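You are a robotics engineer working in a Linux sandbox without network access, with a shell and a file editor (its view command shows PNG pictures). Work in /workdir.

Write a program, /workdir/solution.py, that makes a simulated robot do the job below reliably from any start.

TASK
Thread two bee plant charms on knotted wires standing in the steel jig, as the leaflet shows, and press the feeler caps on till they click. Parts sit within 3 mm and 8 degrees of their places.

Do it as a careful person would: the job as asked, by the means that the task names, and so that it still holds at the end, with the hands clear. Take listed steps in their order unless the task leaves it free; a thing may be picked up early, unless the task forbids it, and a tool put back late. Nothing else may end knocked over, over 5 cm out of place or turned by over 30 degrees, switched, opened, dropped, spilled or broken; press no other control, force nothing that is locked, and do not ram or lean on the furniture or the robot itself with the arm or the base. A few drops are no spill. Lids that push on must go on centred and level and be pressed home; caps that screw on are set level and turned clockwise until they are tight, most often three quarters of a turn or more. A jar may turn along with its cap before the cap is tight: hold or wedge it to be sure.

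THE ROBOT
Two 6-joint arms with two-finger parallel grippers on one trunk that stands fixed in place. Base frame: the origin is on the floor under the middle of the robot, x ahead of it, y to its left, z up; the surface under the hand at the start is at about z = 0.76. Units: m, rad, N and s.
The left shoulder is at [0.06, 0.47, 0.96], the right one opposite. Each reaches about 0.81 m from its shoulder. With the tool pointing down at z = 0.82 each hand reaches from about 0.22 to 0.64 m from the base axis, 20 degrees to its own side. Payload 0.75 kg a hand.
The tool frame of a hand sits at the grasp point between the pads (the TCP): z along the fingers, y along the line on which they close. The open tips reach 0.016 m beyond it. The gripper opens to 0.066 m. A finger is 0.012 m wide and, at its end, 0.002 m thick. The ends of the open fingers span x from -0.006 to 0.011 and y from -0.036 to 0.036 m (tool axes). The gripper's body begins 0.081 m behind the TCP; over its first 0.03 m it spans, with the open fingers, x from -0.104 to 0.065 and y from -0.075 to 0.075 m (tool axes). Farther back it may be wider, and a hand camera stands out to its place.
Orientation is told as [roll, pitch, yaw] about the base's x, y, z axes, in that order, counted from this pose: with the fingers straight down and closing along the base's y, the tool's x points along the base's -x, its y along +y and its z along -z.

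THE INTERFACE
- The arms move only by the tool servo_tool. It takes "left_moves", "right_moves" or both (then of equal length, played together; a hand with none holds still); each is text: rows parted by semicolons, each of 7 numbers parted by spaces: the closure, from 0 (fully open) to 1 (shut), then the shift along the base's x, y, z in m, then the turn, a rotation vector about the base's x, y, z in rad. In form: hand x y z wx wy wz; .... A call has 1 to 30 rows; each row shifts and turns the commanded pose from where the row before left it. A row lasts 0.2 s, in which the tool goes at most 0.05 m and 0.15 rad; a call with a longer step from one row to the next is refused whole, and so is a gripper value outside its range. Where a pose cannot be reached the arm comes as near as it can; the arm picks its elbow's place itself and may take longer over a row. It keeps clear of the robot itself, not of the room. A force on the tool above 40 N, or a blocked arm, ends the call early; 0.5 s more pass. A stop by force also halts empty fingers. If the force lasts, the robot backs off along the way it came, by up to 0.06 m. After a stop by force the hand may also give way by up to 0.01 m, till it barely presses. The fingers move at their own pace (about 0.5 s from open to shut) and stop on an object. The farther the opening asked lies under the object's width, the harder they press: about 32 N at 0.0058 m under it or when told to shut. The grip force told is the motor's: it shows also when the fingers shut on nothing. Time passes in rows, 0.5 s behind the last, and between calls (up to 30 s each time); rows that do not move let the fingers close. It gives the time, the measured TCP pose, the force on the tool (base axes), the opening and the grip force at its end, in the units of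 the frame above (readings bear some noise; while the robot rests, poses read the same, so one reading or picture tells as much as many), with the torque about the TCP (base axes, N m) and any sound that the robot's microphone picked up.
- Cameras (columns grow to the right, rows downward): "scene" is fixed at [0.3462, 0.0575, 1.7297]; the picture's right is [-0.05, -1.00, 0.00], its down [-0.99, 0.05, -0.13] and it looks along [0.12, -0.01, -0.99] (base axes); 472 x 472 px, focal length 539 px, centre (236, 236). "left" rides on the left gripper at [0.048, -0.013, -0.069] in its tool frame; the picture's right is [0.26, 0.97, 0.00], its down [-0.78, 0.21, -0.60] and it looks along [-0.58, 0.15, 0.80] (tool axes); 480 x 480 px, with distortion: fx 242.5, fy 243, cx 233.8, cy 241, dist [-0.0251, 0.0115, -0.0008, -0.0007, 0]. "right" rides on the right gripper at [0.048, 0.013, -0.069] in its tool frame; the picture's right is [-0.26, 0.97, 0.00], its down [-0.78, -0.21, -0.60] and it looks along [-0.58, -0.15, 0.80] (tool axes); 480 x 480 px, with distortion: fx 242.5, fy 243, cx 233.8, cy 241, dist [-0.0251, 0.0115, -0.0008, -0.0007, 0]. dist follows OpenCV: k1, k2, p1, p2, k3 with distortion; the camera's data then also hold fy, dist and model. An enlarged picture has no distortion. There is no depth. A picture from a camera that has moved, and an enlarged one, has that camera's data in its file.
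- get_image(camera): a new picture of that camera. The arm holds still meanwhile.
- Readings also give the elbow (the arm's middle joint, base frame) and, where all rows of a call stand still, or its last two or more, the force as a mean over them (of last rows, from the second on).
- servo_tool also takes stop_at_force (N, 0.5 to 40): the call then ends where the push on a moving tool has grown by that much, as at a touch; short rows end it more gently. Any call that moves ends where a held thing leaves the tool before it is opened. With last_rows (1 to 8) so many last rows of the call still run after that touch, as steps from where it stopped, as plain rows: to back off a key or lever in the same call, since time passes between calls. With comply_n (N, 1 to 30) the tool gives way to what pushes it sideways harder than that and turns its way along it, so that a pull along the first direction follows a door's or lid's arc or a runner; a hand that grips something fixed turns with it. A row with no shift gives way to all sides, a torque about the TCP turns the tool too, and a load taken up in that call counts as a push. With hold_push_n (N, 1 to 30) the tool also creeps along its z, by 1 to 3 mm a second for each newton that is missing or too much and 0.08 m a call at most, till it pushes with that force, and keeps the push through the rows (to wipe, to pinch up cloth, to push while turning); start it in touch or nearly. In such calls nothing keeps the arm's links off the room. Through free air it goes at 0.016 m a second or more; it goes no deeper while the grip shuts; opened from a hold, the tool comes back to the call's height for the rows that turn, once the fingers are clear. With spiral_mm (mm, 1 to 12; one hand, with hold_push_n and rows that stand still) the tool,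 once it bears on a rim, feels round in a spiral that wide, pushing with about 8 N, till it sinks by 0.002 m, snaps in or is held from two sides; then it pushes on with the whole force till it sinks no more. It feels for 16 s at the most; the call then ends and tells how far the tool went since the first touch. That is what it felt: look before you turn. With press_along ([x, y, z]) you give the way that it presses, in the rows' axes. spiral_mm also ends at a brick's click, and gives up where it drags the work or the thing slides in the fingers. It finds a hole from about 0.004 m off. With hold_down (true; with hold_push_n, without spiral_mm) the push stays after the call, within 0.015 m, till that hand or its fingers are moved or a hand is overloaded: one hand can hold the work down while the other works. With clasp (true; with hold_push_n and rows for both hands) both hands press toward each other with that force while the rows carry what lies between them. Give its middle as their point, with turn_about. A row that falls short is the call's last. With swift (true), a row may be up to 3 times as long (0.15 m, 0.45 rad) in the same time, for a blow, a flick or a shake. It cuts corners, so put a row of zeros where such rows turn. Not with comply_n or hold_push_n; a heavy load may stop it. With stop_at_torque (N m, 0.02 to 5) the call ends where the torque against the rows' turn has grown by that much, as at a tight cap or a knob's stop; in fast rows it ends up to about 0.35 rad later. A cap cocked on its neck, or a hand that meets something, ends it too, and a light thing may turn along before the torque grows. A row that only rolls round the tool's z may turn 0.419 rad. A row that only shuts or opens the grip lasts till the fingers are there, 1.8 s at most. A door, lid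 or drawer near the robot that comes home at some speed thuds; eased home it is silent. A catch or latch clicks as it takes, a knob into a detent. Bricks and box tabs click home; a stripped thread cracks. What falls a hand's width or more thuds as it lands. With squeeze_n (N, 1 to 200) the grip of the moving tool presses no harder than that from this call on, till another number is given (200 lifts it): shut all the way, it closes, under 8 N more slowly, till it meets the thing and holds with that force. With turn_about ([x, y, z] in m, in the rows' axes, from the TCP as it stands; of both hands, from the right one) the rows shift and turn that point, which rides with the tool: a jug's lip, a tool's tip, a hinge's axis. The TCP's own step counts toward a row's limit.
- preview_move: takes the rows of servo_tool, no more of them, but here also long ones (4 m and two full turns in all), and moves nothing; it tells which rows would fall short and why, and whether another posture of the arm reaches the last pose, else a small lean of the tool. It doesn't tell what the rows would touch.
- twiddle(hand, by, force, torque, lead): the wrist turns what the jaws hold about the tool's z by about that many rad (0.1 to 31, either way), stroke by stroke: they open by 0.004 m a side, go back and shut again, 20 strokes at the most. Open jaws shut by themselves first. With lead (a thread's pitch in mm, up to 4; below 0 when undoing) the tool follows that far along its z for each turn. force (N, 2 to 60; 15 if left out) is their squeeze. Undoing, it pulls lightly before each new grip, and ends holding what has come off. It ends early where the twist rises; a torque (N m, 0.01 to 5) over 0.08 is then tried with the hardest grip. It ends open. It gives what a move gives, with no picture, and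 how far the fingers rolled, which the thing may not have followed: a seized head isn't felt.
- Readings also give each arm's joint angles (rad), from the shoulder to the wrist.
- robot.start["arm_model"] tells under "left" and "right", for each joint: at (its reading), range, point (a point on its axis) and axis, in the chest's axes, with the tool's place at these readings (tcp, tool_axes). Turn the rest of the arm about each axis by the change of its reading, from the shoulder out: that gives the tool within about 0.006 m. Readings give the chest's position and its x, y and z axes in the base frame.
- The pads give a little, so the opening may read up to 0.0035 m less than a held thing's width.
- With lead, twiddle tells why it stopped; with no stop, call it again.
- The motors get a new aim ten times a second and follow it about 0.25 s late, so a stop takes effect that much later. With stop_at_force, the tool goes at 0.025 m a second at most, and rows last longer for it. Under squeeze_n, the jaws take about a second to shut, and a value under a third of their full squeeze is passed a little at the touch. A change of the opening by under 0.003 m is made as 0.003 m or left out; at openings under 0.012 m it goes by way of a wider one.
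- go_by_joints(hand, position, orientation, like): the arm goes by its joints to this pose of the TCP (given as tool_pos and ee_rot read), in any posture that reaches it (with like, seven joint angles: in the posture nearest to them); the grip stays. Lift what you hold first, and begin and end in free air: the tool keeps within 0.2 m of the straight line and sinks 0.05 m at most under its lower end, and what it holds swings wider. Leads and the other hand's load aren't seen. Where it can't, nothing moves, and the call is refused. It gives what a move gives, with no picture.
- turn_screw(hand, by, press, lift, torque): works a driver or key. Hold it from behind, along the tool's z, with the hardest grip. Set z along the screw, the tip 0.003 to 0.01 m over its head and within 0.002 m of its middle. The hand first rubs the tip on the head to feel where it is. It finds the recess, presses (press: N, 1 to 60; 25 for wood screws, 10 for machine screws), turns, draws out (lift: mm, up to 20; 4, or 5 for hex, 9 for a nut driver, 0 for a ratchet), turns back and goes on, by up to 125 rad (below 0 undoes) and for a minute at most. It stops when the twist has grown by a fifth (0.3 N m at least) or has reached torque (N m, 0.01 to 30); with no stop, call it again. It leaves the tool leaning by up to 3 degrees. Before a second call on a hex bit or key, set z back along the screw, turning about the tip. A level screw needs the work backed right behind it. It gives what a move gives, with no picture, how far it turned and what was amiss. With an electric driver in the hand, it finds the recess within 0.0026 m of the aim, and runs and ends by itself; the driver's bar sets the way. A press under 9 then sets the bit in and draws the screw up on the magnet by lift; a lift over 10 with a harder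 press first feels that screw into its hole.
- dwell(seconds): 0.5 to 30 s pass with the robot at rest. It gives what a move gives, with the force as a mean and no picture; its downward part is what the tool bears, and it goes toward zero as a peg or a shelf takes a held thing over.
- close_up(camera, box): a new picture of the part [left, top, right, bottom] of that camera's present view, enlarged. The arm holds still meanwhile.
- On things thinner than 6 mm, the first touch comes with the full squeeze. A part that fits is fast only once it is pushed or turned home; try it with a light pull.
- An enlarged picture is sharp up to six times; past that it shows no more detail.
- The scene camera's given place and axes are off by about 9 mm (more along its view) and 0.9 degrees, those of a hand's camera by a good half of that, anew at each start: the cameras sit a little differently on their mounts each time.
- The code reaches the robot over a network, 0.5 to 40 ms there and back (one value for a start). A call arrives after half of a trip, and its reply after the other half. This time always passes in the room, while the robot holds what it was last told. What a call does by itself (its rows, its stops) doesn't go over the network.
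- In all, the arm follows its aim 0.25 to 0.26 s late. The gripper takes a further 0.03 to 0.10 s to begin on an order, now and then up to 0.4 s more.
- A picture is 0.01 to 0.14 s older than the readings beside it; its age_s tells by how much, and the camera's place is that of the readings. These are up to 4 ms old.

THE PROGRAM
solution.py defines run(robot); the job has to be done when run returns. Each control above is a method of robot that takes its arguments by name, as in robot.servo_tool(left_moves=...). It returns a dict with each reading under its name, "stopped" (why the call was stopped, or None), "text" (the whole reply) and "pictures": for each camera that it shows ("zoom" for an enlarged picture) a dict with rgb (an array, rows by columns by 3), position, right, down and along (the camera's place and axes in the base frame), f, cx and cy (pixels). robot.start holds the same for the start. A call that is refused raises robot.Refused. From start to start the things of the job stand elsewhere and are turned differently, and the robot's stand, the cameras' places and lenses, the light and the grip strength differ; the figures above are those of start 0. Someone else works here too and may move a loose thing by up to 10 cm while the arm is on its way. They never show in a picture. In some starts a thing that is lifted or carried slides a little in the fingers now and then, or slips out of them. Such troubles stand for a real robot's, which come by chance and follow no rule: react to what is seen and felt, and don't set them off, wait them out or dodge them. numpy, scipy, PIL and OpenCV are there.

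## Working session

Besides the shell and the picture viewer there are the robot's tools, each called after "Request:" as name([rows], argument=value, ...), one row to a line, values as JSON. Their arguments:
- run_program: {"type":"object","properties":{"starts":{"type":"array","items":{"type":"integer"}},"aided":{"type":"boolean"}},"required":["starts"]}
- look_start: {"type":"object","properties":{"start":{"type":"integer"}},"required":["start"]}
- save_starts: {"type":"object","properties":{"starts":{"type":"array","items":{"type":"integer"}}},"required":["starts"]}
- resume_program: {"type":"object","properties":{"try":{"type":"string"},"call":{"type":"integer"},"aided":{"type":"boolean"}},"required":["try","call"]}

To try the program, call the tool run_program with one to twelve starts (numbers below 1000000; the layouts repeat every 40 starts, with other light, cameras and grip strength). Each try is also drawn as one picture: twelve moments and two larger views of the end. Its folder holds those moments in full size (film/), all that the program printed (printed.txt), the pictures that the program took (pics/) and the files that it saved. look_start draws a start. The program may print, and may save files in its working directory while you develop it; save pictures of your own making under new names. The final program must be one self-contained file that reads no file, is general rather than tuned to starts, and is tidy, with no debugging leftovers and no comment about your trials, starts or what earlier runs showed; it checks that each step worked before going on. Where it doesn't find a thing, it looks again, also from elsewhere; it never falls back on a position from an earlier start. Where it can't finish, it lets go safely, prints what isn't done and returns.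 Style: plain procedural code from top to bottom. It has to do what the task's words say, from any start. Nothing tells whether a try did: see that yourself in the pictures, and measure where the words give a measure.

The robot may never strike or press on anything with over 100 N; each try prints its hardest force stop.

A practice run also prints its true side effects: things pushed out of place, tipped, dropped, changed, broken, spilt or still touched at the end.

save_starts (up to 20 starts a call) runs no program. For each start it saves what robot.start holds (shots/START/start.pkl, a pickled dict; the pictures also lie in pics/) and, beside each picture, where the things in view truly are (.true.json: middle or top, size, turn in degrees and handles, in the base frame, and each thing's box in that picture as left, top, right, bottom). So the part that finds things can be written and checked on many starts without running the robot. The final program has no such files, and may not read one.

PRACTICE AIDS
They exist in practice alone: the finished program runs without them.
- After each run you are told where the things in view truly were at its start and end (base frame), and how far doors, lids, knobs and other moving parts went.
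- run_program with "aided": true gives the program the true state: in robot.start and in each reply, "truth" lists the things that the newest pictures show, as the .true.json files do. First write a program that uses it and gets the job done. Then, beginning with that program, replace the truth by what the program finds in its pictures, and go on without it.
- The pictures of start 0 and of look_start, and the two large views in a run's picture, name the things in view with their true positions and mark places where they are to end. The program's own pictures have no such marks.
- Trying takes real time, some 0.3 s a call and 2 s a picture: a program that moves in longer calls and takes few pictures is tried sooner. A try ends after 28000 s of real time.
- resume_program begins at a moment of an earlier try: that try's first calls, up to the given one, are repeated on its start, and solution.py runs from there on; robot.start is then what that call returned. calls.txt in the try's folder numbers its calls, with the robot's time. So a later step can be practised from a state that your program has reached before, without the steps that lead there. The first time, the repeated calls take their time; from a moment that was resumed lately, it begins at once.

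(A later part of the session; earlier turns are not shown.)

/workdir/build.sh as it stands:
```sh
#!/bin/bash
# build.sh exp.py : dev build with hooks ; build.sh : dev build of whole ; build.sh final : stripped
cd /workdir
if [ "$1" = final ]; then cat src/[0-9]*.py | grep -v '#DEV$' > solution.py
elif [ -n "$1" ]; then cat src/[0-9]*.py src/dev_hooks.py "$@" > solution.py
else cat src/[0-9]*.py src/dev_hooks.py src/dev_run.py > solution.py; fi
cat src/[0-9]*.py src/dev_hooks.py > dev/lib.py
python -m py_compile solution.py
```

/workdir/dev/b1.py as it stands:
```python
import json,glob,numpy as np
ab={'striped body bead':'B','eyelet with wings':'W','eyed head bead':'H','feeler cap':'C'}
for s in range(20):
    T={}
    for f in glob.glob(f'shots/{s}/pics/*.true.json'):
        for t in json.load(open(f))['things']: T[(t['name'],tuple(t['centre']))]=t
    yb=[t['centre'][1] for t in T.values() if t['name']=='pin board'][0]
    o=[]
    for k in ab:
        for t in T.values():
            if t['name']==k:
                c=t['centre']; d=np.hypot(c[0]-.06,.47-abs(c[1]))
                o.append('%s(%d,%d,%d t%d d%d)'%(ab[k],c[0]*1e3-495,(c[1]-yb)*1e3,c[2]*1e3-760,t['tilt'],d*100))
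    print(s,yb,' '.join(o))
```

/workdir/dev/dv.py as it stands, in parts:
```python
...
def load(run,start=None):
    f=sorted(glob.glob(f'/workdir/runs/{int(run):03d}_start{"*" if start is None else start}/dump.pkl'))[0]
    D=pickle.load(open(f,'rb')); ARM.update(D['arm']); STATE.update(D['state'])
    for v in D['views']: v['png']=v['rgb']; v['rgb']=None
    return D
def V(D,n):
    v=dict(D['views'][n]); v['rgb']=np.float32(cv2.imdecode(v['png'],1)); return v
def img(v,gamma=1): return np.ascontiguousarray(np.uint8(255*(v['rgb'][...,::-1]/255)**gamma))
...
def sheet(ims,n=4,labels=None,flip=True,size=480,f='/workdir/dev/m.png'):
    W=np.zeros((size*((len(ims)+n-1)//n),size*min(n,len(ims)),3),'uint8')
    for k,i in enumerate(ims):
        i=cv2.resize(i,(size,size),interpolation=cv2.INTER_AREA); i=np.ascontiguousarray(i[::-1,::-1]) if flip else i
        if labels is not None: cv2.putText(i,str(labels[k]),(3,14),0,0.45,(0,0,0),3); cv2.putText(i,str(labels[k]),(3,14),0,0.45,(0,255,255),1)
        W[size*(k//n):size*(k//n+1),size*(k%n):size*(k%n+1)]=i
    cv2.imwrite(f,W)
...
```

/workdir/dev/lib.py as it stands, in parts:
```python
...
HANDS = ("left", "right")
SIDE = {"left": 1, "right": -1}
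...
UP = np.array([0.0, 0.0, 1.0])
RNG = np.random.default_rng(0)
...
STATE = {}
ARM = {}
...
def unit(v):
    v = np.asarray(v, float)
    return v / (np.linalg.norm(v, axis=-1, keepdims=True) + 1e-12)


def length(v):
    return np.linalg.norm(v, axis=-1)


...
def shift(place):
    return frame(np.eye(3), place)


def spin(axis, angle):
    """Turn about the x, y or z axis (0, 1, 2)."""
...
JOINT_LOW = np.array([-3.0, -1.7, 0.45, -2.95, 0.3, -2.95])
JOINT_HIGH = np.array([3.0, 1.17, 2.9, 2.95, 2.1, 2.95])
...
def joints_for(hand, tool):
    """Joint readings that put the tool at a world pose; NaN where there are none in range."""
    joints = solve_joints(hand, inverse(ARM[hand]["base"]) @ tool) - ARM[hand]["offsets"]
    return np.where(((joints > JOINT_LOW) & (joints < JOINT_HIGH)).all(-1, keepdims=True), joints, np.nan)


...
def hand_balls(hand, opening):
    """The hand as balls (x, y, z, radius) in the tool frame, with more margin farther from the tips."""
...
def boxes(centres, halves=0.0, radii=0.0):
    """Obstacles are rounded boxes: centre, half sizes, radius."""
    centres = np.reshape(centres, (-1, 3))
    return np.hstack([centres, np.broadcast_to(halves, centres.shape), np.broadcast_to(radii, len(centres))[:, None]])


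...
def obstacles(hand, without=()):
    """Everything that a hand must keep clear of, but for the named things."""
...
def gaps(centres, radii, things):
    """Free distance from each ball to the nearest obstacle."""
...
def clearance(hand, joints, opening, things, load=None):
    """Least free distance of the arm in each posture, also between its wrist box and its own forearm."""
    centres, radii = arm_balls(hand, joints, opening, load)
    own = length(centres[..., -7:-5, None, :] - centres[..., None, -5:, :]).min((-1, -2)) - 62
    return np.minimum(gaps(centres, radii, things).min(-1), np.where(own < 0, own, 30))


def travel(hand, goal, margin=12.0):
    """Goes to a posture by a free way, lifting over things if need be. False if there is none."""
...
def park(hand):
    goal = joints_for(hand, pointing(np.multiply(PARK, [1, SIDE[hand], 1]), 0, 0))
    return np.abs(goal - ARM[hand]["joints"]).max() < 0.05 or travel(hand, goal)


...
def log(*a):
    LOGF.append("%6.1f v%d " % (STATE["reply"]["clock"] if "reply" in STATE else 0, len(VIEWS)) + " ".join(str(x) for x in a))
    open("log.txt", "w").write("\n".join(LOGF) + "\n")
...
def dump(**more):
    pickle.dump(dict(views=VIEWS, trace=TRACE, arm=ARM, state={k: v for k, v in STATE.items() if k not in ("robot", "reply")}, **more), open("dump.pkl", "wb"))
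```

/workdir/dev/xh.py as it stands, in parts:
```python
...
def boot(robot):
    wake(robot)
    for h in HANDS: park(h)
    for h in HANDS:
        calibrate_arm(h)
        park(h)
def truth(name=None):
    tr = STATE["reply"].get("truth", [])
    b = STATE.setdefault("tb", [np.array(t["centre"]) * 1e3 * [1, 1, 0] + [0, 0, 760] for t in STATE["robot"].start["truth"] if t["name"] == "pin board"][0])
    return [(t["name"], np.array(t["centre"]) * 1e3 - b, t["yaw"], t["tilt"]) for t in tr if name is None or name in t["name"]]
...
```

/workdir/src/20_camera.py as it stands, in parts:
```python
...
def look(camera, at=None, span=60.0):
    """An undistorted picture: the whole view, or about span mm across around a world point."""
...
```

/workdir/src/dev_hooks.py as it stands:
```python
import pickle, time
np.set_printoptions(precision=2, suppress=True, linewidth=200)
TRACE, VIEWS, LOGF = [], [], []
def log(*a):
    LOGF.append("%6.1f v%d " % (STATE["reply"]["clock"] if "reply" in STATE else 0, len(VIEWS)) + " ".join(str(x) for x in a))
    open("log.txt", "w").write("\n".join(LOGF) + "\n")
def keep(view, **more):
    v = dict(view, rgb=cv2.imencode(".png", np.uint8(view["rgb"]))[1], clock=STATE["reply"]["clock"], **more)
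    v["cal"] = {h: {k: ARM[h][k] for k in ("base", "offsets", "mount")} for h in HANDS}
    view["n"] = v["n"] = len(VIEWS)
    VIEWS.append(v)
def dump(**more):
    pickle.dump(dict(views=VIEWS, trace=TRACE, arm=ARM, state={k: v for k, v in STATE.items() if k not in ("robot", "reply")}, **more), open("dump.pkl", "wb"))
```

```bash
cd /workdir && cat dev/xh.py dev/x3.py dev/dv.py
```

```text
def go(hand, *a):
    q = joints_for(hand, pointing(*a))
    if np.isnan(q[0]): log("unreachable", hand, a); return False
    return travel(hand, q)
def boot(robot):
    wake(robot)
    for h in HANDS: park(h)
    for h in HANDS:
        calibrate_arm(h)
        park(h)
def truth(name=None):
    tr = STATE["reply"].get("truth", [])
    b = STATE.setdefault("tb", [np.array(t["centre"]) * 1e3 * [1, 1, 0] + [0, 0, 760] for t in STATE["robot"].start["truth"] if t["name"] == "pin board"][0])
    return [(t["name"], np.array(t["centre"]) * 1e3 - b, t["yaw"], t["tilt"]) for t in tr if name is None or name in t["name"]]
def ttruth(name):
    STATE["robot"].get_image(camera="scene")
    r = STATE["robot"].get_image(camera="scene")
    return [(t["name"], (np.array(t["centre"]) * 1e3 - STATE["tb"]), t["yaw"], t["tilt"]) for t in r.get("truth", []) if name in t["name"]]
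def thing_boxes(t): return t
def grab(h, c, heading, lean, pad, opening, squeeze=200):
    T = pointing(c, heading, lean) @ shift(-np.array(pad, float))
    set_fingers(h, opening)
    q = joints_for(h, shift([0, 0, 30]) @ T)
    if np.isnan(q[0]) or not travel(h, q): log("cannot", c); return None
    look(h, np.array(c, float), 60)
    straight(h, shift([0, 0, 5]) @ T)
    m = glide(h, np.array(pad, float), np.array(c, float), 3, 0.6, 5)
    look(h, np.array(c, float), 40)
    set_fingers(h, 0, squeeze); log("grabbed", c, "miss", round(m, 2), "opening", ARM[h]["opening"], STATE["reply"][h + "_finger_force"])
    look(h, np.array(c, float), 40)
    straight(h, shift([0, 0, 30]) @ T); log("lifted", ARM[h]["opening"])
    return T
def showit(h, pad, lean, span, heads=(0, -60, -100)):
    for hd in heads:
        if go(h, (-110, 10, 170), hd, lean):
            c = carry(tool_pose(h), pad); look("right", c, span)
    look(h, c, span); log("shown", ARM[h]["opening"])
def putback(h, T, pad, opening):
    travel(h, joints_for(h, shift([0, 0, 30]) @ T)); straight(h, shift([0, 0, 5]) @ T)
    glide(h, np.array(pad, float), carry(T, pad), 3, 0.6, 4); set_fingers(h, opening); look(h, carry(T, pad), 40); straight(h, shift([0, 0, 30]) @ T)
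def run(robot):
    boot(robot); truth()
    STATE["things"] = [boxes([[54, 95, 0], [54, -95, 0]], [0, 0, 133], 3)]
    log(truth())
    go("right", (-110, -85, 170), 80, 54)
    h = "left"
    for c, hd, lean, pad, o, sq, span in (((-50, 105, 21), -40, 40, (3.5, 0, 12), 22, 10, 30), ((-50, 155, 19), -40, 40, (3.5, 0, 12), 24, 200, 30), ((-110, 184, 11), -20, 40, (3.5, 0, 11), 24, 5, 40), ((-103, 76, 6), -40, 30, (4.5, 0, 12.5), 24, 200, 30)):
        T = grab(h, c, hd, lean, pad, o, sq)
        if T is None: continue
        showit(h, np.array(pad, float), lean, span); putback(h, T, pad, o)
    look(h, np.array([-123, 125, 4.]), 60)
    dump()
from lib import *
import glob
def load(run,start=None):
    f=sorted(glob.glob(f'/workdir/runs/{int(run):03d}_start{"*" if start is None else start}/dump.pkl'))[0]
    D=pickle.load(open(f,'rb')); ARM.update(D['arm']); STATE.update(D['state'])
    for v in D['views']: v['png']=v['rgb']; v['rgb']=None
    return D
def V(D,n):
    v=dict(D['views'][n]); v['rgb']=np.float32(cv2.imdecode(v['png'],1)); return v
def img(v,gamma=1): return np.ascontiguousarray(np.uint8(255*(v['rgb'][...,::-1]/255)**gamma))
def dots(im,uv,col=(0,0,255),r=1):
    for u in np.reshape(uv,(-1,2)):
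        if np.isfinite(u).all() and abs(u).max()<5000: cv2.circle(im,tuple(np.int32(u*16)),r*16 if r>=1 else int(r*16),col,-1,cv2.LINE_AA,4)
def sheet(ims,n=4,labels=None,flip=True,size=480,f='/workdir/dev/m.png'):
    W=np.zeros((size*((len(ims)+n-1)//n),size*min(n,len(ims)),3),'uint8')
    for k,i in enumerate(ims):
        i=cv2.resize(i,(size,size),interpolation=cv2.INTER_AREA); i=np.ascontiguousarray(i[::-1,::-1]) if flip else i
        if labels is not None: cv2.putText(i,str(labels[k]),(3,14),0,0.45,(0,0,0),3); cv2.putText(i,str(labels[k]),(3,14),0,0.45,(0,255,255),1)
        W[size*(k//n):size*(k//n+1),size*(k%n):size*(k%n+1)]=i
    cv2.imwrite(f,W)
if __name__=='__main__':
    import sys
    D=load(sys.argv[1],sys.argv[2]); ns=eval(sys.argv[3]); g=float(sys.argv[4]) if len(sys.argv)>4 else 1; sz=int(sys.argv[5]) if len(sys.argv)>5 else 480
    sheet([img(V(D,n),g) for n in ns],1920//sz,labels=list(ns),size=sz)
```

```bash
cd /workdir && sed -i 's/t\["yaw"\], t\["tilt"\]/t.get("yaw"), t.get("tilt")/' dev/xh.py dev/x3.py && ./build.sh dev/xh.py dev/x3.py && echo ok
```

```text
ok
```

Request:
run_program(starts=[2], aided=true)

```text
start 2: the program ran to its end; ended at 180 s after 111 calls; force stops 0; side effects: none; picture: runs/016_start2/film.png
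truly, at the start (base frame, m): knotted twin wire middle [0.548, 0.046, 0.832], turned -90.0 degrees; tail bead middle [0.445, 0.055, 0.78], turned -90.0 degrees; striped body bead middle [0.589, -0.18, 0.771], turned 64.0 degrees; collar bead middle [0.445, 0.105, 0.779], turned -90.0 degrees; eyelet with wings middle [0.363, -0.071, 0.769], turned 65.0 degrees; eyed head bead middle [0.35, -0.021, 0.766], turned 126.0 degrees; knotted twin wire middle [0.548, -0.146, 0.832], turned -90.0 degrees; tail bead middle [0.445, -0.155, 0.78], turned -90.0 degrees; striped body bead middle [0.385, 0.134, 0.771], turned 68.0 degrees; collar bead middle [0.445, -0.205, 0.779], turned -90.0 degrees; eyelet with wings middle [0.398, -0.064, 0.764], turned -100.0 degrees; eyed head bead middle [0.392, 0.026, 0.766], turned 145.0 degrees; feeler cap middle [0.378, -0.169, 0.764], turned -67.0 degrees; feeler cap middle [0.372, 0.075, 0.764], turned 50.0 degrees; threading jig middle [0.505, -0.05, 0.784], turned -90.0 degrees; pin board middle [0.495, -0.05, 0.777], turned -90.0 degrees
truly, at the end (base frame, m): knotted twin wire middle [0.548, 0.046, 0.832], turned -90.0 degrees; tail bead middle [0.445, 0.055, 0.78], turned -90.0 degrees; striped body bead middle [0.589, -0.18, 0.771], turned 64.0 degrees; collar bead middle [0.445, 0.105, 0.779], turned -90.0 degrees; eyelet with wings middle [0.363, -0.071, 0.769], turned 65.0 degrees; eyed head bead middle [0.35, -0.021, 0.766], turned 126.0 degrees; knotted twin wire middle [0.548, -0.146, 0.832], turned -90.0 degrees; tail bead middle [0.445, -0.155, 0.78], turned -90.0 degrees; striped body bead middle [0.385, 0.133, 0.771], turned 67.0 degrees; collar bead middle [0.445, -0.205, 0.779], turned -90.0 degrees; eyelet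 with wings middle [0.398, -0.064, 0.764], turned -100.0 degrees; eyed head bead middle [0.391, 0.026, 0.766], turned 146.0 degrees; feeler cap middle [0.378, -0.169, 0.764], turned -67.0 degrees; feeler cap middle [0.372, 0.075, 0.764], turned 50.0 degrees; pin board middle [0.495, -0.05, 0.777], turned -90.0 degrees; threading jig middle [0.505, -0.05, 0.784], turned -90.0 degrees
truly, parts that move: vise jaw slides from 0 (shut) to 30 (open) mm: 10 at the start, 10 to 10 on the way, 10 at the end; vise crank turns from 0 (shut) to 2690 (open) degrees: 900 at the start, 900 to 900 on the way, 900 at the end
```

```bash
cd /workdir/dev && cat ../runs/016_start2/log.txt | cut -c1-300; python - <<'E'
from dv import *
D=load(16,2); print(len(D['views']))
E
python dv.py 16 2 "range(16,48)" 0.8 240
```

```text
  43.2 v8 calibrated left 8 [1.5 0.6 0.9 0.8 0.9 1.8 1.  1.5] [-10.  -9.  -3. -17.  34.  -1.] [-1.94 -8.78  0.35  0.74 -2.99  1.84]
  85.4 v16 calibrated right 8 [0.9 0.6 0.9 0.6 0.7 1.9 1.  0.9] [ 18.   1.   7. -42.  25. -78.] [ 6.45 -0.29 -1.12  0.83  2.96 -9.7 ]
  88.9 v16 [('knotted twin wire', array([53., 96., 72.]), -90.0, 1), ('tail bead', array([-50., 105.,  20.]), -90.0, 0), ('striped body bead', array([  94., -130.,   11.]), 64.0, 0), ('collar bead', array([-50., 155.,  19.]), -90.0, 0), ('eyelet with wings', array([-132.,  -21.,    9.]), 65.0, 0), (
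  96.0 v16 cannot (-50, 105, 21)
  96.9 v16 cannot (-50, 155, 19)
 112.0 v18 grabbed (-110, 184, 11) miss 0.82 opening 13.6 5.8
 113.9 v19 lifted 13.6
 123.3 v23 shown 13.6
 155.3 v26 grabbed (-103, 76, 6) miss 1.16 opening 12.7 24.3
 156.7 v27 lifted 12.7
 164.8 v31 shown 12.7
33Traceback (most recent call last):
  File "/workdir/dev/dv.py", line 24, in <module>
    sheet([img(V(D,n),g) for n in ns],1920//sz,labels=list(ns),size=sz)
               ~^^^^^
  File "/workdir/dev/dv.py", line 9, in V
    v=dict(D['views'][n]); v['rgb']=np.float32(cv2.imdecode(v['png'],1)); return v
           ~~~~~~~~~~^^^
IndexError: list index out of range
```

```bash
cd /workdir/dev && python dv.py 16 2 "range(16,33)" 0.8 384 && echo ok
```

```text
ok
```

View /workdir/dev/m.png

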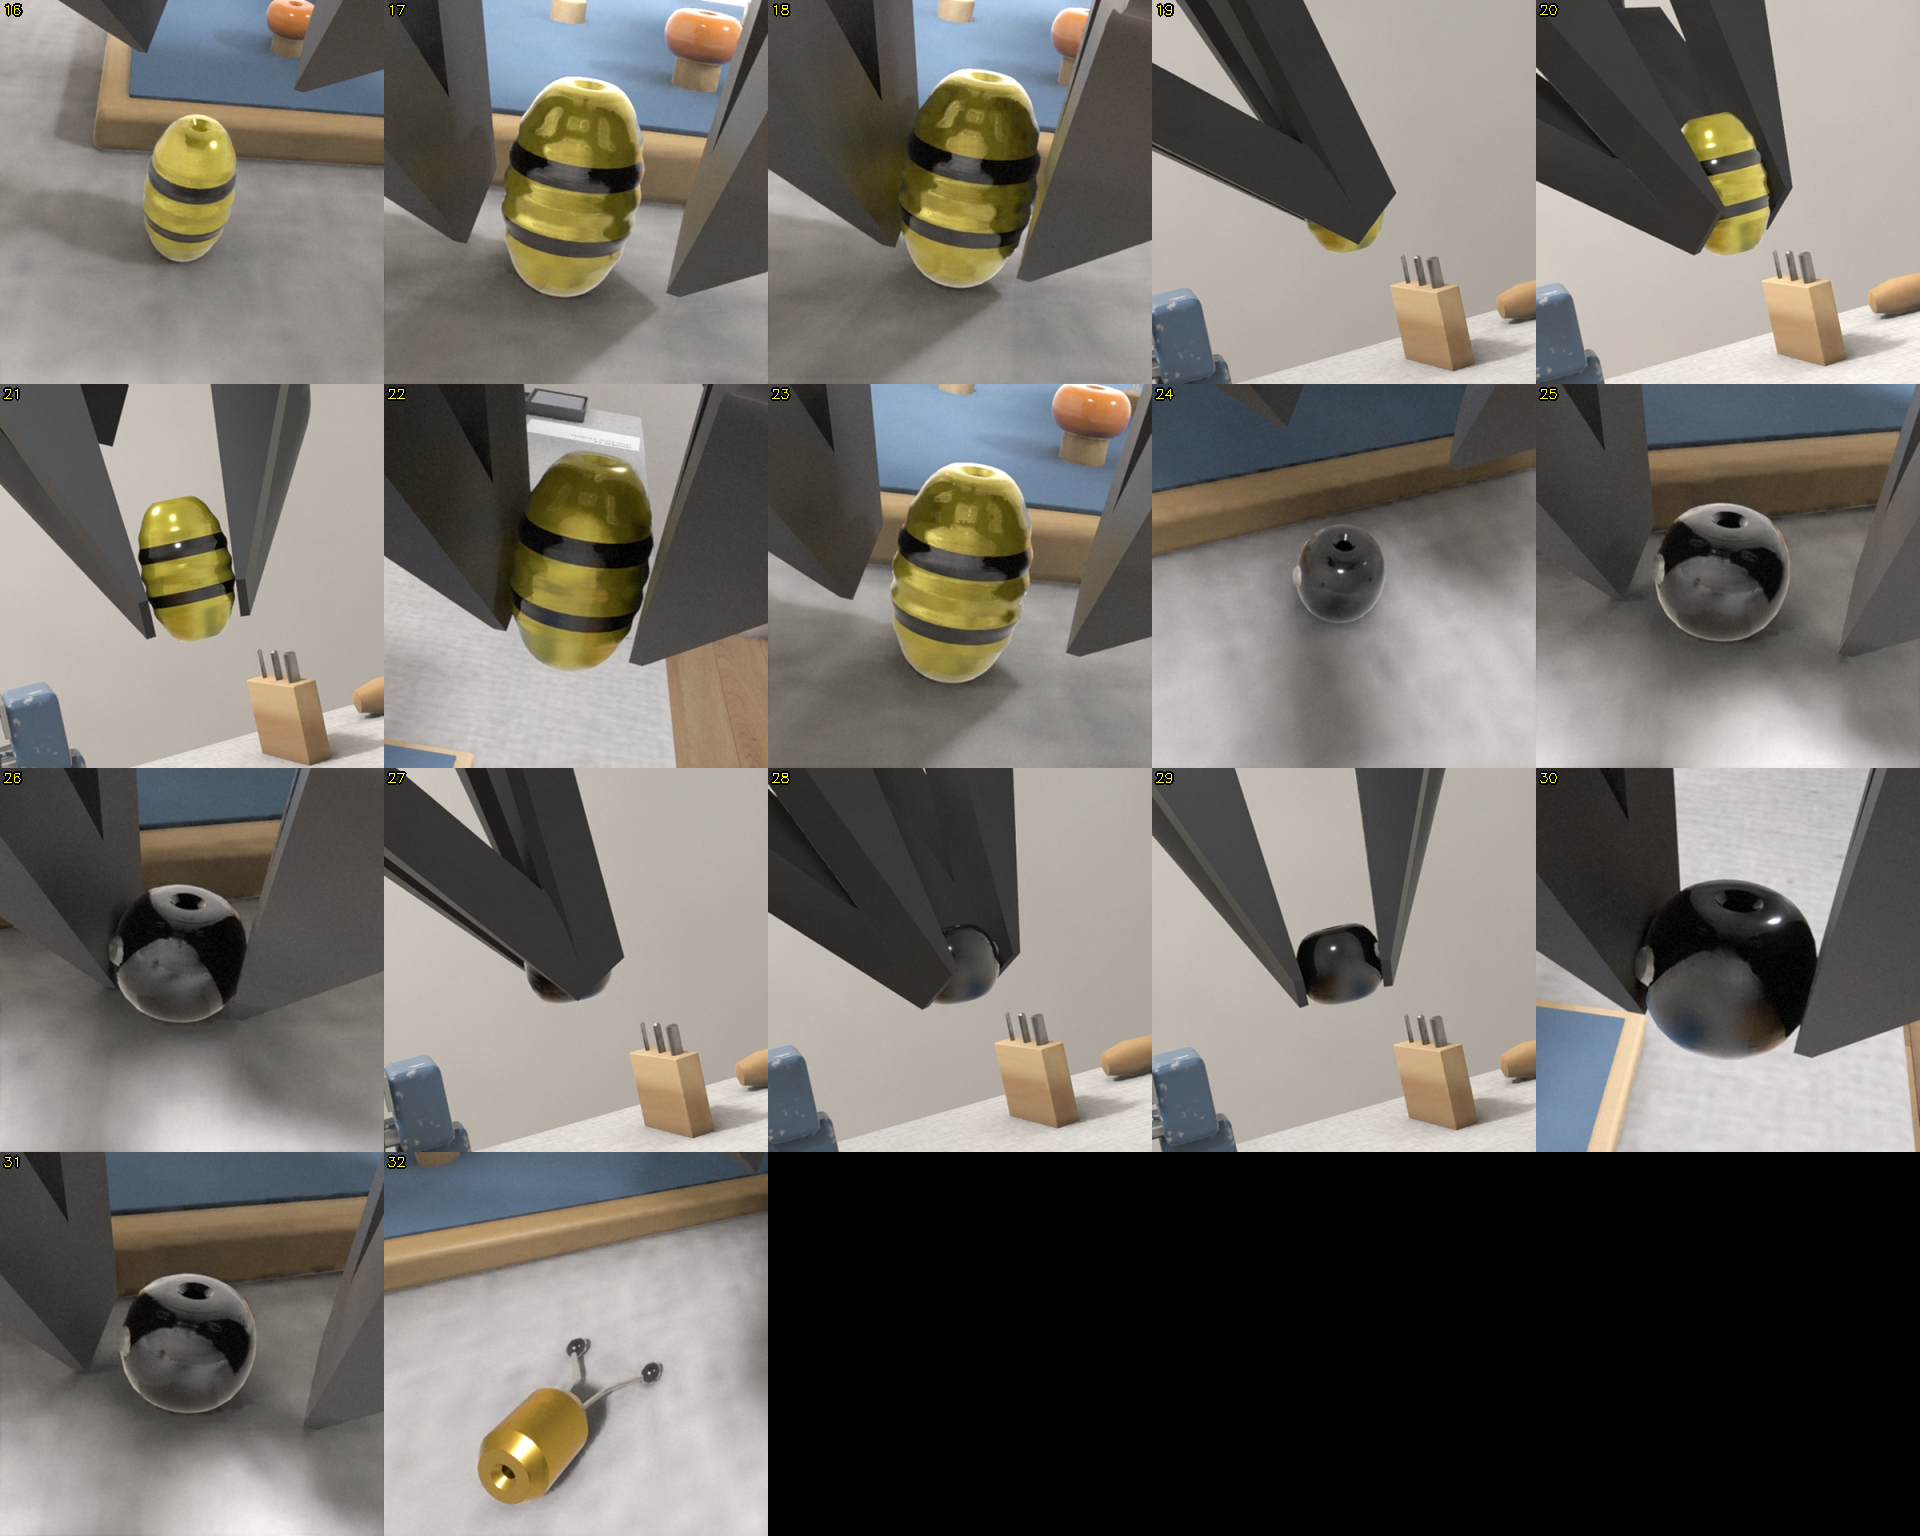

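```bash
cd /workdir && cat >> src/20_camera.py <<'E'
# ---------------------------------------------------------------- places to look from

def viewpoints(hand, at, distances, elevations, size, without=(), count=6000):
    """Random postures from which a hand's camera has a free view of a thing of some size, and their cameras."""
    arm, draw = ARM[hand], lambda low, high: RNG.uniform(low, high, count)
    distance, aside = draw(*distances), np.radians(draw(0, 42))
    sight = shift(at) @ spin(2, draw(-np.pi, np.pi)) @ spin(1, np.radians(90 + draw(*elevations)))
    tools = (sight @ shift(-np.outer(distance, UP)) @ spin(2, RNG.vonmises(0, 1.0, count)) @ spin(1, aside)
             @ shift(-arm["mount"][:3, 3]))
    joints = joints_for(hand, tools)
    fingers = hand_balls(hand, arm["opening"])[:70]
    along = np.c_[-np.sin(aside), np.zeros(count), np.cos(aside)]
    offsets = fingers[:, :3] - arm["mount"][:3, 3]
    ahead = along @ offsets.T
    off_line = np.sqrt(np.maximum(length(offsets) ** 2 - ahead ** 2, 0)) - fingers[:, 3]
    usable = ~np.isnan(joints[:, 0]) & (off_line > ahead / distance[:, None] * size / 2).all(1)
    joints, cameras = joints[usable], (tools[usable] @ arm["mount"])[:, :3, 3]
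    if len(joints):
        line = at + unit(cameras - at)[:, None] * np.arange(12, distances[0], 6.0)[:, None]
        usable = gaps(line, np.zeros(1), obstacles(hand, without)).min(1) > 2
        usable &= clearance(hand, joints, arm["opening"], obstacles(hand)) > 12
        joints, cameras = joints[usable], cameras[usable]
    return joints, cameras


def effort(hand, joints):
    """How far postures are from the present one, with a surcharge near the ends of the joints' ranges."""
    room = np.minimum(joints - JOINT_LOW, JOINT_HIGH - joints)
    return np.abs(joints - ARM[hand]["joints"]) @ [1, 1, 1, 0.4, 0.5, 0.3] + 8 * np.maximum(0.2 - room, 0).sum(-1)


E
cat > dev/x4.py <<'E'
def thing_boxes(t): return t["b"]
def run(robot):
    boot(robot)
    tr = [t for t in robot.start["truth"]]
    truth()
    for h in HANDS: park(h)
    r = robot.get_image(camera="scene")
    tr = [(t["name"], np.array(t["centre"]) * 1e3 - STATE["tb"], t.get("yaw"), t.get("tilt")) for t in r["truth"]]
    tr = [t for t in tr if any(k in t[0] for k in ("bead", "wings", "cap", "wire")) and abs(t[1][0]) < 170]
    look("scene")
    STATE["things"] = [dict(b=boxes(t[1], [0, 0, 61], 3) if "wire" in t[0] else boxes(t[1], 0, 12), t=t) for t in tr]
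    index = []
    for h in HANDS:
        for thing in sorted(STATE["things"], key=lambda t: t["t"][1][0]):
            name, c, yaw, tilt = thing["t"]
            if (c[1] + STATE["tb"][1]) * SIDE[h] <= 0 and not (c[1] + STATE["tb"][1] == 0 and h == "left"): continue
            span = 75 if "wings" in name else 40
            js, cs = viewpoints(h, c, (110, 150), (10, 80), span * 0.7, [thing])
            log(name, c, yaw, tilt, len(js))
            seen = []
            for k in range(5 if "wings" in name or "cap" in name else 2 if "collar" in name or "tail" in name or "wire" in name else 3):
                if not len(js): break
                d = unit(cs - c)
                cost = effort(h, js) * 0.15 + (sum(np.exp((d @ s - 1) * 3) for s in seen) * 3 if seen else d[:, 2])
                i = cost.argmin(); seen.append(d[i])
                if travel(h, js[i]):
                    v = look(h, c, span); index.append((v["n"], name, c, yaw, tilt))
                    if "wire" in name:
                        v = look(h, c + [0, 0, 55], span); index.append((v["n"], name, c, yaw, tilt))
        park(h)
    dump(index=index, tr=tr)
E
./build.sh dev/xh.py dev/x4.py && python dev/b1.py | head -60
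```

```text
0 0.05 B(58,-220,11 t0 d57) B(-2,224,11 t0 d47) W(-74,-51,18 t3 d59) W(95,49,6 t108 d64) H(-140,31,6 t0 d48) H(-128,41,6 t0 d48) C(-146,-35,4 t105 d53) C(-123,-69,4 t105 d54)
1 -0.05 B(-140,138,11 t0 d48) B(21,221,11 t0 d54) W(-95,212,9 t0 d45) W(-116,-102,9 t0 d45) H(-144,15,6 t0 d52) H(-20,167,16 t0 d54) C(-101,-34,4 t105 d51) C(93,135,6 t87 d65)
2 -0.05 B(94,-130,11 t0 d60) B(-110,184,11 t0 d46) W(-132,-20,9 t0 d50) W(-97,-13,4 t111 d52) H(-145,29,6 t0 d53) H(-103,76,6 t0 d55) C(-117,-119,4 t105 d43) C(-123,125,4 t105 d50)
3 -0.05 B(-101,115,7 t85 d52) B(-10,-186,21 t0 d48) W(-132,119,9 t0 d50) W(-108,-59,4 t90 d48) H(17,-138,16 t0 d53) H(-140,48,6 t99 d55) C(-5,100,14 t105 d60) C(36,-189,14 t107 d52)
4 0.05 B(-75,222,7 t95 d41) B(8,-255,11 t0 d51) W(-99,-3,4 t90 d54) W(-64,-225,9 t0 d47) H(-131,-55,6 t0 d55) H(103,31,6 t180 d66) C(-79,-71,14 t113 d57) C(-136,104,4 t105 d43)
5 -0.05 B(-20,-122,21 t0 d51) B(76,124,21 t0 d64) W(68,28,19 t0 d67) W(-56,-216,9 t0 d43) H(-92,236,6 t0 d44) H(26,-163,16 t0 d52) C(31,212,4 t105 d55) C(-149,25,4 t105 d52)
6 -0.05 B(-111,-185,11 t0 d40) B(-84,-138,20 t0 d45) W(96,134,4 t90 d65) W(-95,25,5 t111 d56) H(-55,-48,16 t0 d53) H(-131,-2,6 t0 d51) C(74,235,4 t105 d58) C(76,-48,14 t105 d63)
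7 0.05 B(-111,116,11 t0 d44) B(65,32,21 t0 d63) W(-128,206,9 t0 d37) W(96,-159,6 t101 d64) H(-137,-28,6 t81 d53) H(-105,51,6 t0 d49) C(-91,-86,7 t83 d55) C(-137,12,4 t105 d50)
8 -0.05 B(98,64,7 t85 d70) B(-16,-145,21 t0 d50) W(-79,231,9 t0 d45) W(-69,10,19 t1 d56) H(-115,160,6 t0 d48) H(-148,-82,6 t0 d44) C(-141,111,4 t105 d50) C(-119,-39,4 t105 d49)
9 0.05 B(-139,6,11 t0 d50) B(69,-212,11 t0 d59) W(0,192,14 t90 d49) W(66,168,14 t90 d56) H(68,-14,16 t0 d66) H(-33,-246,6 t0 d48) C(-130,-126,4 t105 d49) C(95,-154,7 t80 d64)
10 -0.05 B(68,60,21 t0 d68) B(75,-18,21 t0 d64) W(-109,154,4 t90 d49) W(-115,10,4 t116 d53) H(35,243,6 t0 d54) H(31,-156,16 t0 d53) C(-96,73,6 t87 d56) C(-133,-180,4 t105 d38)
11 0.05 B(39,190,21 t0 d52) B(96,136,7 t93 d60) W(-76,90,19 t0 d48) W(76,-23,18 t2 d67) H(125,-209,6 t0 d64) H(25,-227,6 t0 d54) C(-90,-65,7 t79 d57) C(-77,-238,4 t105 d45)
12 -0.05 B(66,144,21 t0 d62) B(20,170,21 t0 d57) W(77,26,18 t18 d67) W(-9,-230,4 t116 d46) H(-74,11,16 t0 d56) H(-120,-57,6 t0 d47) C(-94,207,4 t105 d46) C(-70,-238,4 t105 d40)
13 -0.05 B(-40,257,11 t0 d47) B(62,-213,7 t85 d53) W(-92,58,14 t19 d57) W(-146,-1,9 t0 d50) H(-116,-90,6 t0 d45) H(69,2,16 t0 d65) C(-114,234,4 t105 d42) C(68,-63,14 t105 d61)
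14 -0.05 B(71,68,21 t0 d67) B(-109,-92,11 t0 d46) W(-97,225,9 t0 d44) W(-113,-52,9 t0 d48) H(-63,184,16 t0 d50) H(-43,-228,6 t0 d43) C(94,-141,6 t86 d59) C(33,-228,4 t105 d50)
15 -0.05 B(-144,-91,11 t0 d43) B(-129,-18,11 t0 d50) W(-71,0,18 t20 d55) W(-133,-203,9 t0 d37) H(-103,70,6 t0 d55) H(-100,-113,6 t0 d45) C(-66,206,7 t83 d48) C(79,-19,14 t112 d65)
16 -0.05 B(-111,192,11 t0 d46) B(-112,150,11 t0 d49) W(-126,-40,9 t0 d48) W(96,-37,5 t110 d65) H(-146,-163,6 t0 d38) H(-45,10,16 t0 d58) C(79,219,4 t105 d59) C(-114,105,4 t105 d52)
17 0.0 B(66,249,11 t0 d54) B(108,-132,7 t95 d63) W(-48,210,7 t102 d46) W(-94,-214,4 t90 d42) H(-150,41,6 t0 d51) H(-114,-155,6 t0 d44) C(-95,13,4 t105 d56) C(-102,-93,4 t105 d50)
18 -0.05 B(84,-128,20 t0 d59) B(108,-188,7 t95 d59) W(-141,-23,9 t0 d49) W(-17,-236,9 t0 d45) H(-62,24,16 t0 d57) H(-124,-198,6 t0 d38) C(-14,139,14 t105 d56) C(91,125,7 t83 d65)
19 0.05 B(96,104,7 t109 d61) B(35,-229,11 t0 d55) W(56,196,17 t14 d53) W(-94,1,6 t106 d53) H(2,213,6 t0 d48) H(-50,66,16 t0 d52) C(60,-132,14 t105 d62) C(-78,-189,14 t110 d48)
```

Request:
run_program(starts=[0,3,4,7,13], aided=true)

```text
start 0: the program ran to its end; ended at 418 s after 163 calls; force stops 0; side effects: none; picture: runs/017_start0/film.png
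truly, at the start (base frame, m): knotted twin wire middle [0.548, 0.146, 0.832], turned -90.0 degrees; tail bead middle [0.445, 0.155, 0.78], turned -90.0 degrees; striped body bead middle [0.553, -0.17, 0.771], turned -106.0 degrees; collar bead middle [0.445, 0.205, 0.779], turned -90.0 degrees; eyelet with wings middle [0.421, -0.001, 0.778], turned -169.0 degrees; eyed head bead middle [0.355, 0.081, 0.766], turned -43.0 degrees; knotted twin wire middle [0.548, -0.046, 0.832], turned -90.0 degrees; tail bead middle [0.445, -0.055, 0.78], turned -90.0 degrees; striped body bead middle [0.493, 0.274, 0.771], turned 19.0 degrees; collar bead middle [0.445, -0.105, 0.779], turned -90.0 degrees; eyelet with wings middle [0.59, 0.099, 0.766], turned -70.0 degrees; eyed head bead middle [0.367, 0.092, 0.766], turned 104.0 degrees; feeler cap middle [0.349, 0.015, 0.764], turned 159.0 degrees; feeler cap middle [0.372, -0.019, 0.764], turned -105.0 degrees; threading jig middle [0.505, 0.05, 0.784], turned -90.0 degrees; pin board middle [0.495, 0.05, 0.777], turned -90.0 degrees
truly, at the end (base frame, m): knotted twin wire middle [0.548, 0.146, 0.832], turned -90.0 degrees; tail bead middle [0.445, 0.155, 0.78], turned -90.0 degrees; striped body bead middle [0.553, -0.17, 0.771], turned -106.0 degrees; collar bead middle [0.445, 0.205, 0.779], turned -90.0 degrees; eyelet with wings middle [0.421, -0.001, 0.778], turned -169.0 degrees; eyed head bead middle [0.355, 0.081, 0.766], turned -43.0 degrees; tail bead middle [0.445, -0.055, 0.78], turned -90.0 degrees; striped body bead middle [0.493, 0.274, 0.771], turned 19.0 degrees; collar bead middle [0.445, -0.105, 0.779], turned -90.0 degrees; eyelet with wings middle [0.59, 0.099, 0.766], turned -70.0 degrees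; eyed head bead middle [0.367, 0.092, 0.766], turned 104.0 degrees; feeler cap middle [0.349, 0.015, 0.764], turned 159.0 degrees; feeler cap middle [0.372, -0.019, 0.764], turned -105.0 degrees; vise jaw middle [0.329, 0.57, 0.824], slid to 0.01 (shut 0.0, open 0.03); vise crank middle [0.278, 0.57, 0.792], turned to 900.0 degrees (shut 0.0, open 2690.0); wire bending jig middle [0.53, 0.59, 0.794], turned -80.0 degrees
truly, parts that move: vise jaw slides from 0 (shut) to 30 (open) mm: 10 at the start, 10 to 10 on the way, 10 at the end; vise crank turns from 0 (shut) to 2690 (open) degrees: 900 at the start, 900 to 900 on the way, 900 at the end; tool drawer slides from 0 (shut) to 320 (open) mm: 0 at the start, 0 to 0 on the way, 0 at the end; pliers handle turns from 0 (shut) to 34 (open) degrees: 0 at the start, 0 to 0 on the way, 0 at the end

start 3: the program ran to its end; ended at 420 s after 160 calls; force stops 0; side effects: none; picture: runs/017_start3/film.png
truly, at the start (base frame, m): tail bead middle [0.445, 0.055, 0.78], turned -90.0 degrees; striped body bead middle [0.394, 0.065, 0.767], turned 104.0 degrees; collar bead middle [0.445, 0.105, 0.779], turned -90.0 degrees; eyelet with wings middle [0.363, 0.069, 0.769], turned 67.0 degrees; eyed head bead middle [0.512, -0.188, 0.776], turned -39.0 degrees; knotted twin wire middle [0.548, -0.146, 0.832], turned -90.0 degrees; tail bead middle [0.445, -0.155, 0.78], turned -90.0 degrees; striped body bead middle [0.485, -0.236, 0.781], turned -147.0 degrees; collar bead middle [0.445, -0.205, 0.779], turned -90.0 degrees; eyelet with wings middle [0.387, -0.109, 0.764], turned -36.0 degrees; eyed head bead middle [0.355, -0.002, 0.766], turned -85.0 degrees; feeler cap middle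 [0.49, 0.05, 0.774], turned 111.0 degrees; feeler cap middle [0.531, -0.239, 0.774], turned -80.0 degrees; threading jig middle [0.505, -0.05, 0.784], turned -90.0 degrees; pin board middle [0.495, -0.05, 0.777], turned -90.0 degrees; vise jaw middle [0.329, 0.47, 0.824], slid to 0.01 (shut 0.0, open 0.03)
truly, at the end (base frame, m): tail bead middle [0.445, 0.055, 0.78], turned -90.0 degrees; striped body bead middle [0.394, 0.065, 0.767], turned 104.0 degrees; collar bead middle [0.445, 0.105, 0.779], turned -90.0 degrees; eyelet with wings middle [0.348, 0.074, 0.764], turned 75.0 degrees; eyed head bead middle [0.512, -0.188, 0.776], turned -39.0 degrees; knotted twin wire middle [0.548, -0.146, 0.832], turned -90.0 degrees; tail bead middle [0.445, -0.155, 0.78], turned -90.0 degrees; striped body bead middle [0.485, -0.236, 0.781], turned -147.0 degrees; collar bead middle [0.445, -0.205, 0.779], turned -90.0 degrees; eyelet with wings middle [0.387, -0.109, 0.764], turned -36.0 degrees; eyed head bead middle [0.355, -0.002, 0.766], turned -85.0 degrees; feeler cap middle [0.49, 0.05, 0.774], turned 111.0 degrees; feeler cap middle [0.531, -0.239, 0.774], turned -80.0 degrees; vise jaw middle [0.329, 0.47, 0.824], slid to 0.01 (shut 0.0, open 0.03); vise crank middle [0.278, 0.47, 0.792], turned to 900.0 degrees (shut 0.0, open 2690.0); wire bending jig middle [0.53, 0.49, 0.794], turned -80.0 degrees
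truly, parts that move: vise jaw slides from 0 (shut) to 30 (open) mm: 10 at the start, 10 to 10 on the way, 10 at the end; vise crank turns from 0 (shut) to 2690 (open) degrees: 900 at the start, 900 to 900 on the way, 900 at the end; tool drawer slides from 0 (shut) to 320 (open) mm: 0 at the start, 0 to 0 on the way, 0 at the end; pliers handle turns from 0 (shut) to 34 (open) degrees: 0 at the start, 0 to 0 on the way, 0 at the end; pliers handle turns from 0 (shut) to 23 (open) degrees: 22.6 at the start, 22.6 to 22.6 on the way, 22.6 at the end; pliers handle turns from 0 (shut) to 34 (open) degrees: 0 at the start, 0 to 0 on the way, 0 at the end

start 4: the program ran to its end; ended at 433 s after 162 calls; force stops 0; side effects: none; picture: runs/017_start4/film.png
truly, at the start (base frame, m): knotted twin wire middle [0.548, 0.146, 0.832], turned -90.0 degrees; tail bead middle [0.445, 0.155, 0.78], turned -90.0 degrees; striped body bead middle [0.42, 0.272, 0.767], turned -5.0 degrees; collar bead middle [0.445, 0.205, 0.779], turned -90.0 degrees; eyelet with wings middle [0.396, 0.047, 0.764], turned 74.0 degrees; eyed head bead middle [0.364, -0.005, 0.766], turned 176.0 degrees; knotted twin wire middle [0.548, -0.046, 0.832], turned -90.0 degrees; tail bead middle [0.445, -0.055, 0.78], turned -90.0 degrees; striped body bead middle [0.503, -0.205, 0.771], turned 179.0 degrees; collar bead middle [0.445, -0.105, 0.779], turned -90.0 degrees; eyelet with wings middle [0.431, -0.176, 0.769], turned -138.0 degrees; eyed head bead middle [0.598, 0.081, 0.766], turned 22.0 degrees; feeler cap middle [0.416, -0.021, 0.774], turned -75.0 degrees; feeler cap middle [0.359, 0.154, 0.764], turned 147.0 degrees; threading jig middle [0.505,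 0.05, 0.784], turned -90.0 degrees; pin board middle [0.495, 0.05, 0.777], turned -90.0 degrees
truly, at the end (base frame, m): knotted twin wire middle [0.548, 0.146, 0.832], turned -90.0 degrees; tail bead middle [0.445, 0.155, 0.78], turned -90.0 degrees; striped body bead middle [0.42, 0.272, 0.767], turned -5.0 degrees; collar bead middle [0.445, 0.205, 0.779], turned -90.0 degrees; eyelet with wings middle [0.396, 0.047, 0.764], turned 74.0 degrees; eyed head bead middle [0.364, -0.005, 0.766], turned 176.0 degrees; knotted twin wire middle [0.548, -0.046, 0.832], turned -90.0 degrees; tail bead middle [0.445, -0.055, 0.78], turned -90.0 degrees; striped body bead middle [0.503, -0.205, 0.771], turned 179.0 degrees; collar bead middle [0.445, -0.105, 0.779], turned -90.0 degrees; eyelet with wings middle [0.431, -0.176, 0.769], turned -138.0 degrees; eyed head bead middle [0.598, 0.081, 0.766], turned 22.0 degrees; feeler cap middle [0.416, -0.021, 0.774], turned -75.0 degrees; feeler cap middle [0.359, 0.154, 0.764], turned 147.0 degrees; vise jaw middle [0.329, 0.57, 0.824], slid to 0.01 (shut 0.0, open 0.03); vise crank middle [0.278, 0.57, 0.792], turned to 900.0 degrees (shut 0.0, open 2690.0)
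truly, parts that move: vise jaw slides from 0 (shut) to 30 (open) mm: 10 at the start, 10 to 10 on the way, 10 at the end; vise crank turns from 0 (shut) to 2690 (open) degrees: 900 at the start, 900 to 900 on the way, 900 at the end; tool drawer slides from 0 (shut) to 320 (open) mm: 0 at the start, 0 to 0 on the way, 0 at the end; pliers handle turns from 0 (shut) to 23 (open) degrees: 22.6 at the start, 22.6 to 22.6 on the way, 22.6 at the end

start 7: the program ran to its end; ended at 387 s after 155 calls; force stops 0; side effects: none; picture: runs/017_start7/film.png
truly, at the start (base frame, m): knotted twin wire middle [0.548, 0.146, 0.832], turned -90.0 degrees; tail bead middle [0.445, 0.155, 0.78], turned -90.0 degrees; striped body bead middle [0.384, 0.166, 0.771], turned 18.0 degrees; collar bead middle [0.445, 0.205, 0.779], turned -90.0 degrees; eyelet with wings middle [0.367, 0.256, 0.769], turned 53.0 degrees; eyed head bead middle [0.358, 0.022, 0.766], turned 98.0 degrees; knotted twin wire middle [0.548, -0.046, 0.832], turned -90.0 degrees; tail bead middle [0.445, -0.055, 0.78], turned -90.0 degrees; striped body bead middle [0.56, 0.082, 0.781], turned 64.0 degrees; collar bead middle [0.445, -0.105, 0.779], turned -90.0 degrees; eyelet with wings middle [0.591, -0.109, 0.766], turned -49.0 degrees; eyed head bead middle [0.39, 0.102, 0.766], turned -56.0 degrees; feeler cap middle [0.404, -0.036, 0.767], turned 38.0 degrees; feeler cap middle [0.358, 0.063, 0.764], turned 147.0 degrees; threading jig middle [0.505, 0.05, 0.784], turned -90.0 degrees; pin board middle [0.495, 0.05, 0.777], turned -90.0 degrees
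truly, at the end (base frame, m): tail bead middle [0.445, 0.155, 0.78], turned -90.0 degrees; striped body bead middle [0.384, 0.166, 0.771], turned 18.0 degrees; collar bead middle [0.445, 0.205, 0.779], turned -90.0 degrees; eyelet with wings middle [0.367, 0.256, 0.769], turned 53.0 degrees; eyed head bead middle [0.358, 0.022, 0.766], turned 98.0 degrees; tail bead middle [0.445, -0.055, 0.78], turned -90.0 degrees; striped body bead middle [0.56, 0.082, 0.781], turned 64.0 degrees; collar bead middle [0.445, -0.105, 0.779], turned -90.0 degrees; eyelet with wings middle [0.591, -0.109, 0.766], turned -49.0 degrees; eyed head bead middle [0.39, 0.102, 0.766], turned -56.0 degrees; feeler cap middle [0.404, -0.036, 0.767], turned 38.0 degrees; feeler cap middle [0.358, 0.063, 0.764], turned 147.0 degrees; vise jaw middle [0.329, 0.57, 0.824], slid to 0.01 (shut 0.0, open 0.03); vise crank middle [0.278, 0.57, 0.792], turned to 900.0 degrees (shut 0.0, open 2690.0); wire bending jig middle [0.53, 0.59, 0.794], turned -80.0 degrees; pair of wings middle [0.636, 0.324, 0.765], turned -87.0 degrees
truly, parts that move: vise jaw slides from 0 (shut) to 30 (open) mm: 10 at the start, 10 to 10 on the way, 10 at the end; vise crank turns from 0 (shut) to 2690 (open) degrees: 900 at the start, 900 to 900 on the way, 900 at the end; pliers handle turns from 0 (shut) to 34 (open) degrees: 0 at the start, 0 to 0 on the way, 0 at the end; pliers handle turns from 0 (shut) to 34 (open) degrees: 0 at the start, 0 to 0 on the way, 0 at the end; pliers handle turns from 0 (shut) to 23 (open) degrees: 22.6 at the start, 22.6 to 22.6 on the way, 22.6 at the end

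start 13: the program ran to its end; ended at 424 s after 159 calls; force stops 0; side effects: none; picture: runs/017_start13/film.png
truly, at the start (base frame, m): knotted twin wire middle [0.548, 0.046, 0.832], turned -90.0 degrees; tail bead middle [0.445, 0.055, 0.78], turned -90.0 degrees; striped body bead middle [0.455, 0.207, 0.771], turned 88.0 degrees; collar bead middle [0.445, 0.105, 0.779], turned -90.0 degrees; eyelet with wings middle [0.403, 0.008, 0.774], turned -167.0 degrees; eyed head bead middle [0.379, -0.141, 0.766], turned 171.0 degrees; knotted twin wire middle [0.548, -0.146, 0.832], turned -90.0 degrees; tail bead middle [0.445, -0.155, 0.78], turned -90.0 degrees; striped body bead middle [0.557, -0.263, 0.767], turned 28.0 degrees; collar bead middle [0.445, -0.205, 0.779], turned -90.0 degrees; eyelet with wings middle [0.349, -0.052, 0.769], turned -74.0 degrees; eyed head bead middle [0.564, -0.048, 0.776], turned 115.0 degrees; feeler cap middle [0.381, 0.184, 0.764], turned 159.0 degrees; feeler cap middle [0.563, -0.113, 0.774], turned 3.0 degrees; threading jig middle [0.505, -0.05, 0.784], turned -90.0 degrees; pin board middle [0.495, -0.05, 0.777], turned -90.0 degrees
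truly, at the end (base frame, m): knotted twin wire middle [0.548, 0.046, 0.832], turned -90.0 degrees; striped body bead middle [0.455, 0.207, 0.771], turned 88.0 degrees; collar bead middle [0.445, 0.105, 0.779], turned -90.0 degrees; eyelet with wings middle [0.403, 0.008, 0.774], turned -167.0 degrees; eyed head bead middle [0.379, -0.141, 0.766], turned 171.0 degrees; tail bead middle [0.445, -0.155, 0.78], turned -90.0 degrees; striped body bead middle [0.557, -0.263, 0.767], turned 28.0 degrees; collar bead middle [0.445, -0.205, 0.779], turned -90.0 degrees; eyelet with wings middle [0.349, -0.052, 0.769], turned -74.0 degrees; eyed head bead middle [0.564, -0.048, 0.776], turned 115.0 degrees; feeler cap middle [0.381, 0.184, 0.764], turned 159.0 degrees; feeler cap middle [0.563, -0.113, 0.774], turned 3.0 degrees; vise jaw middle [0.329, 0.47, 0.824], slid to 0.01 (shut 0.0, open 0.03); vise crank middle [0.278, 0.47, 0.792], turned to 900.0 degrees (shut 0.0, open 2690.0); wire bending jig middle [0.53, 0.49, 0.794], turned -80.0 degrees; pair of wings middle [0.636, 0.224, 0.765], turned -87.0 degrees
truly, parts that move: vise jaw slides from 0 (shut) to 30 (open) mm: 10 at the start, 10 to 10 on the way, 10 at the end; vise crank turns from 0 (shut) to 2690 (open) degrees: 900 at the start, 900 to 900 on the way, 900 at the end; tool drawer slides from 0 (shut) to 320 (open) mm: 0 at the start, 0 to 0 on the way, 0 at the end; pliers handle turns from 0 (shut) to 34 (open) degrees: 0 at the start, 0 to 0 on the way, 0 at the end
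```

```bash
cd /workdir/dev && cut -c1-140 ../runs/017_start3/log.txt; cat > c1.py <<'E'
from dv import *
import sys
ims=[];lab=[]
for s in eval(sys.argv[2]):
    D=load(17,s)
    for n,name,c,yaw,tilt in D['index']:
        if sys.argv[1] in name: ims.append(img(V(D,n),0.9)); lab.append(f's{s} v{n} y{yaw:.0f} t{tilt}')
sz=int(sys.argv[3]); sheet(ims,1920//sz,labels=lab,size=sz)
E
python c1.py wings "[0,3]" 384
```

```text
  41.9 v8 calibrated left 8 [0.7 1.  1.1 1.1 0.6 1.3 1.2 0.9] [  3. -13.   0. -21. -10.  74.] [-5.77  1.85 -0.12  0.93 -5.26  0.16]
  84.0 v16 calibrated right 8 [1.6 0.8 0.8 0.7 0.8 1.9 1.  1.2] [ -2.  -9.   2.  22.  21. -78.] [ 6.58 -6.22 -0.35  0.83 -3.33  1.82]
  87.6 v17 eyelet with wings [-132.  119.    9.] 67.0 0 1228
 124.2 v22 striped body bead [-101.  115.    7.] 104.0 85 1723
 143.0 v25 tail bead [-50. 105.  20.] -90.0 0 1702
 155.4 v27 collar bead [-50. 155.  19.] -90.0 0 2179
 168.3 v29 feeler cap [ -5. 100.  14.] 111.0 105 696
 213.3 v34 knotted twin wire [53. 96. 72.] -90.0 1 917
 229.6 v38 eyed head bead [-140.   48.    6.] -85.0 99 1879
 257.3 v41 eyelet with wings [-108.  -59.    4.] -36.0 90 2163
 294.4 v46 tail bead [ -50. -105.   20.] -90.0 0 2197
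 303.9 v48 collar bead [ -50. -155.   19.] -90.0 0 2322
 314.0 v50 striped body bead [ -10. -186.   21.] -147.0 0 2262
 330.7 v53 eyed head bead [  17. -138.   16.] -39.0 0 917
 364.5 v56 feeler cap [  36. -189.   14.] -80.0 107 1439
 399.4 v61 knotted twin wire [ 53. -96.  72.] -90.0 1 1774
```

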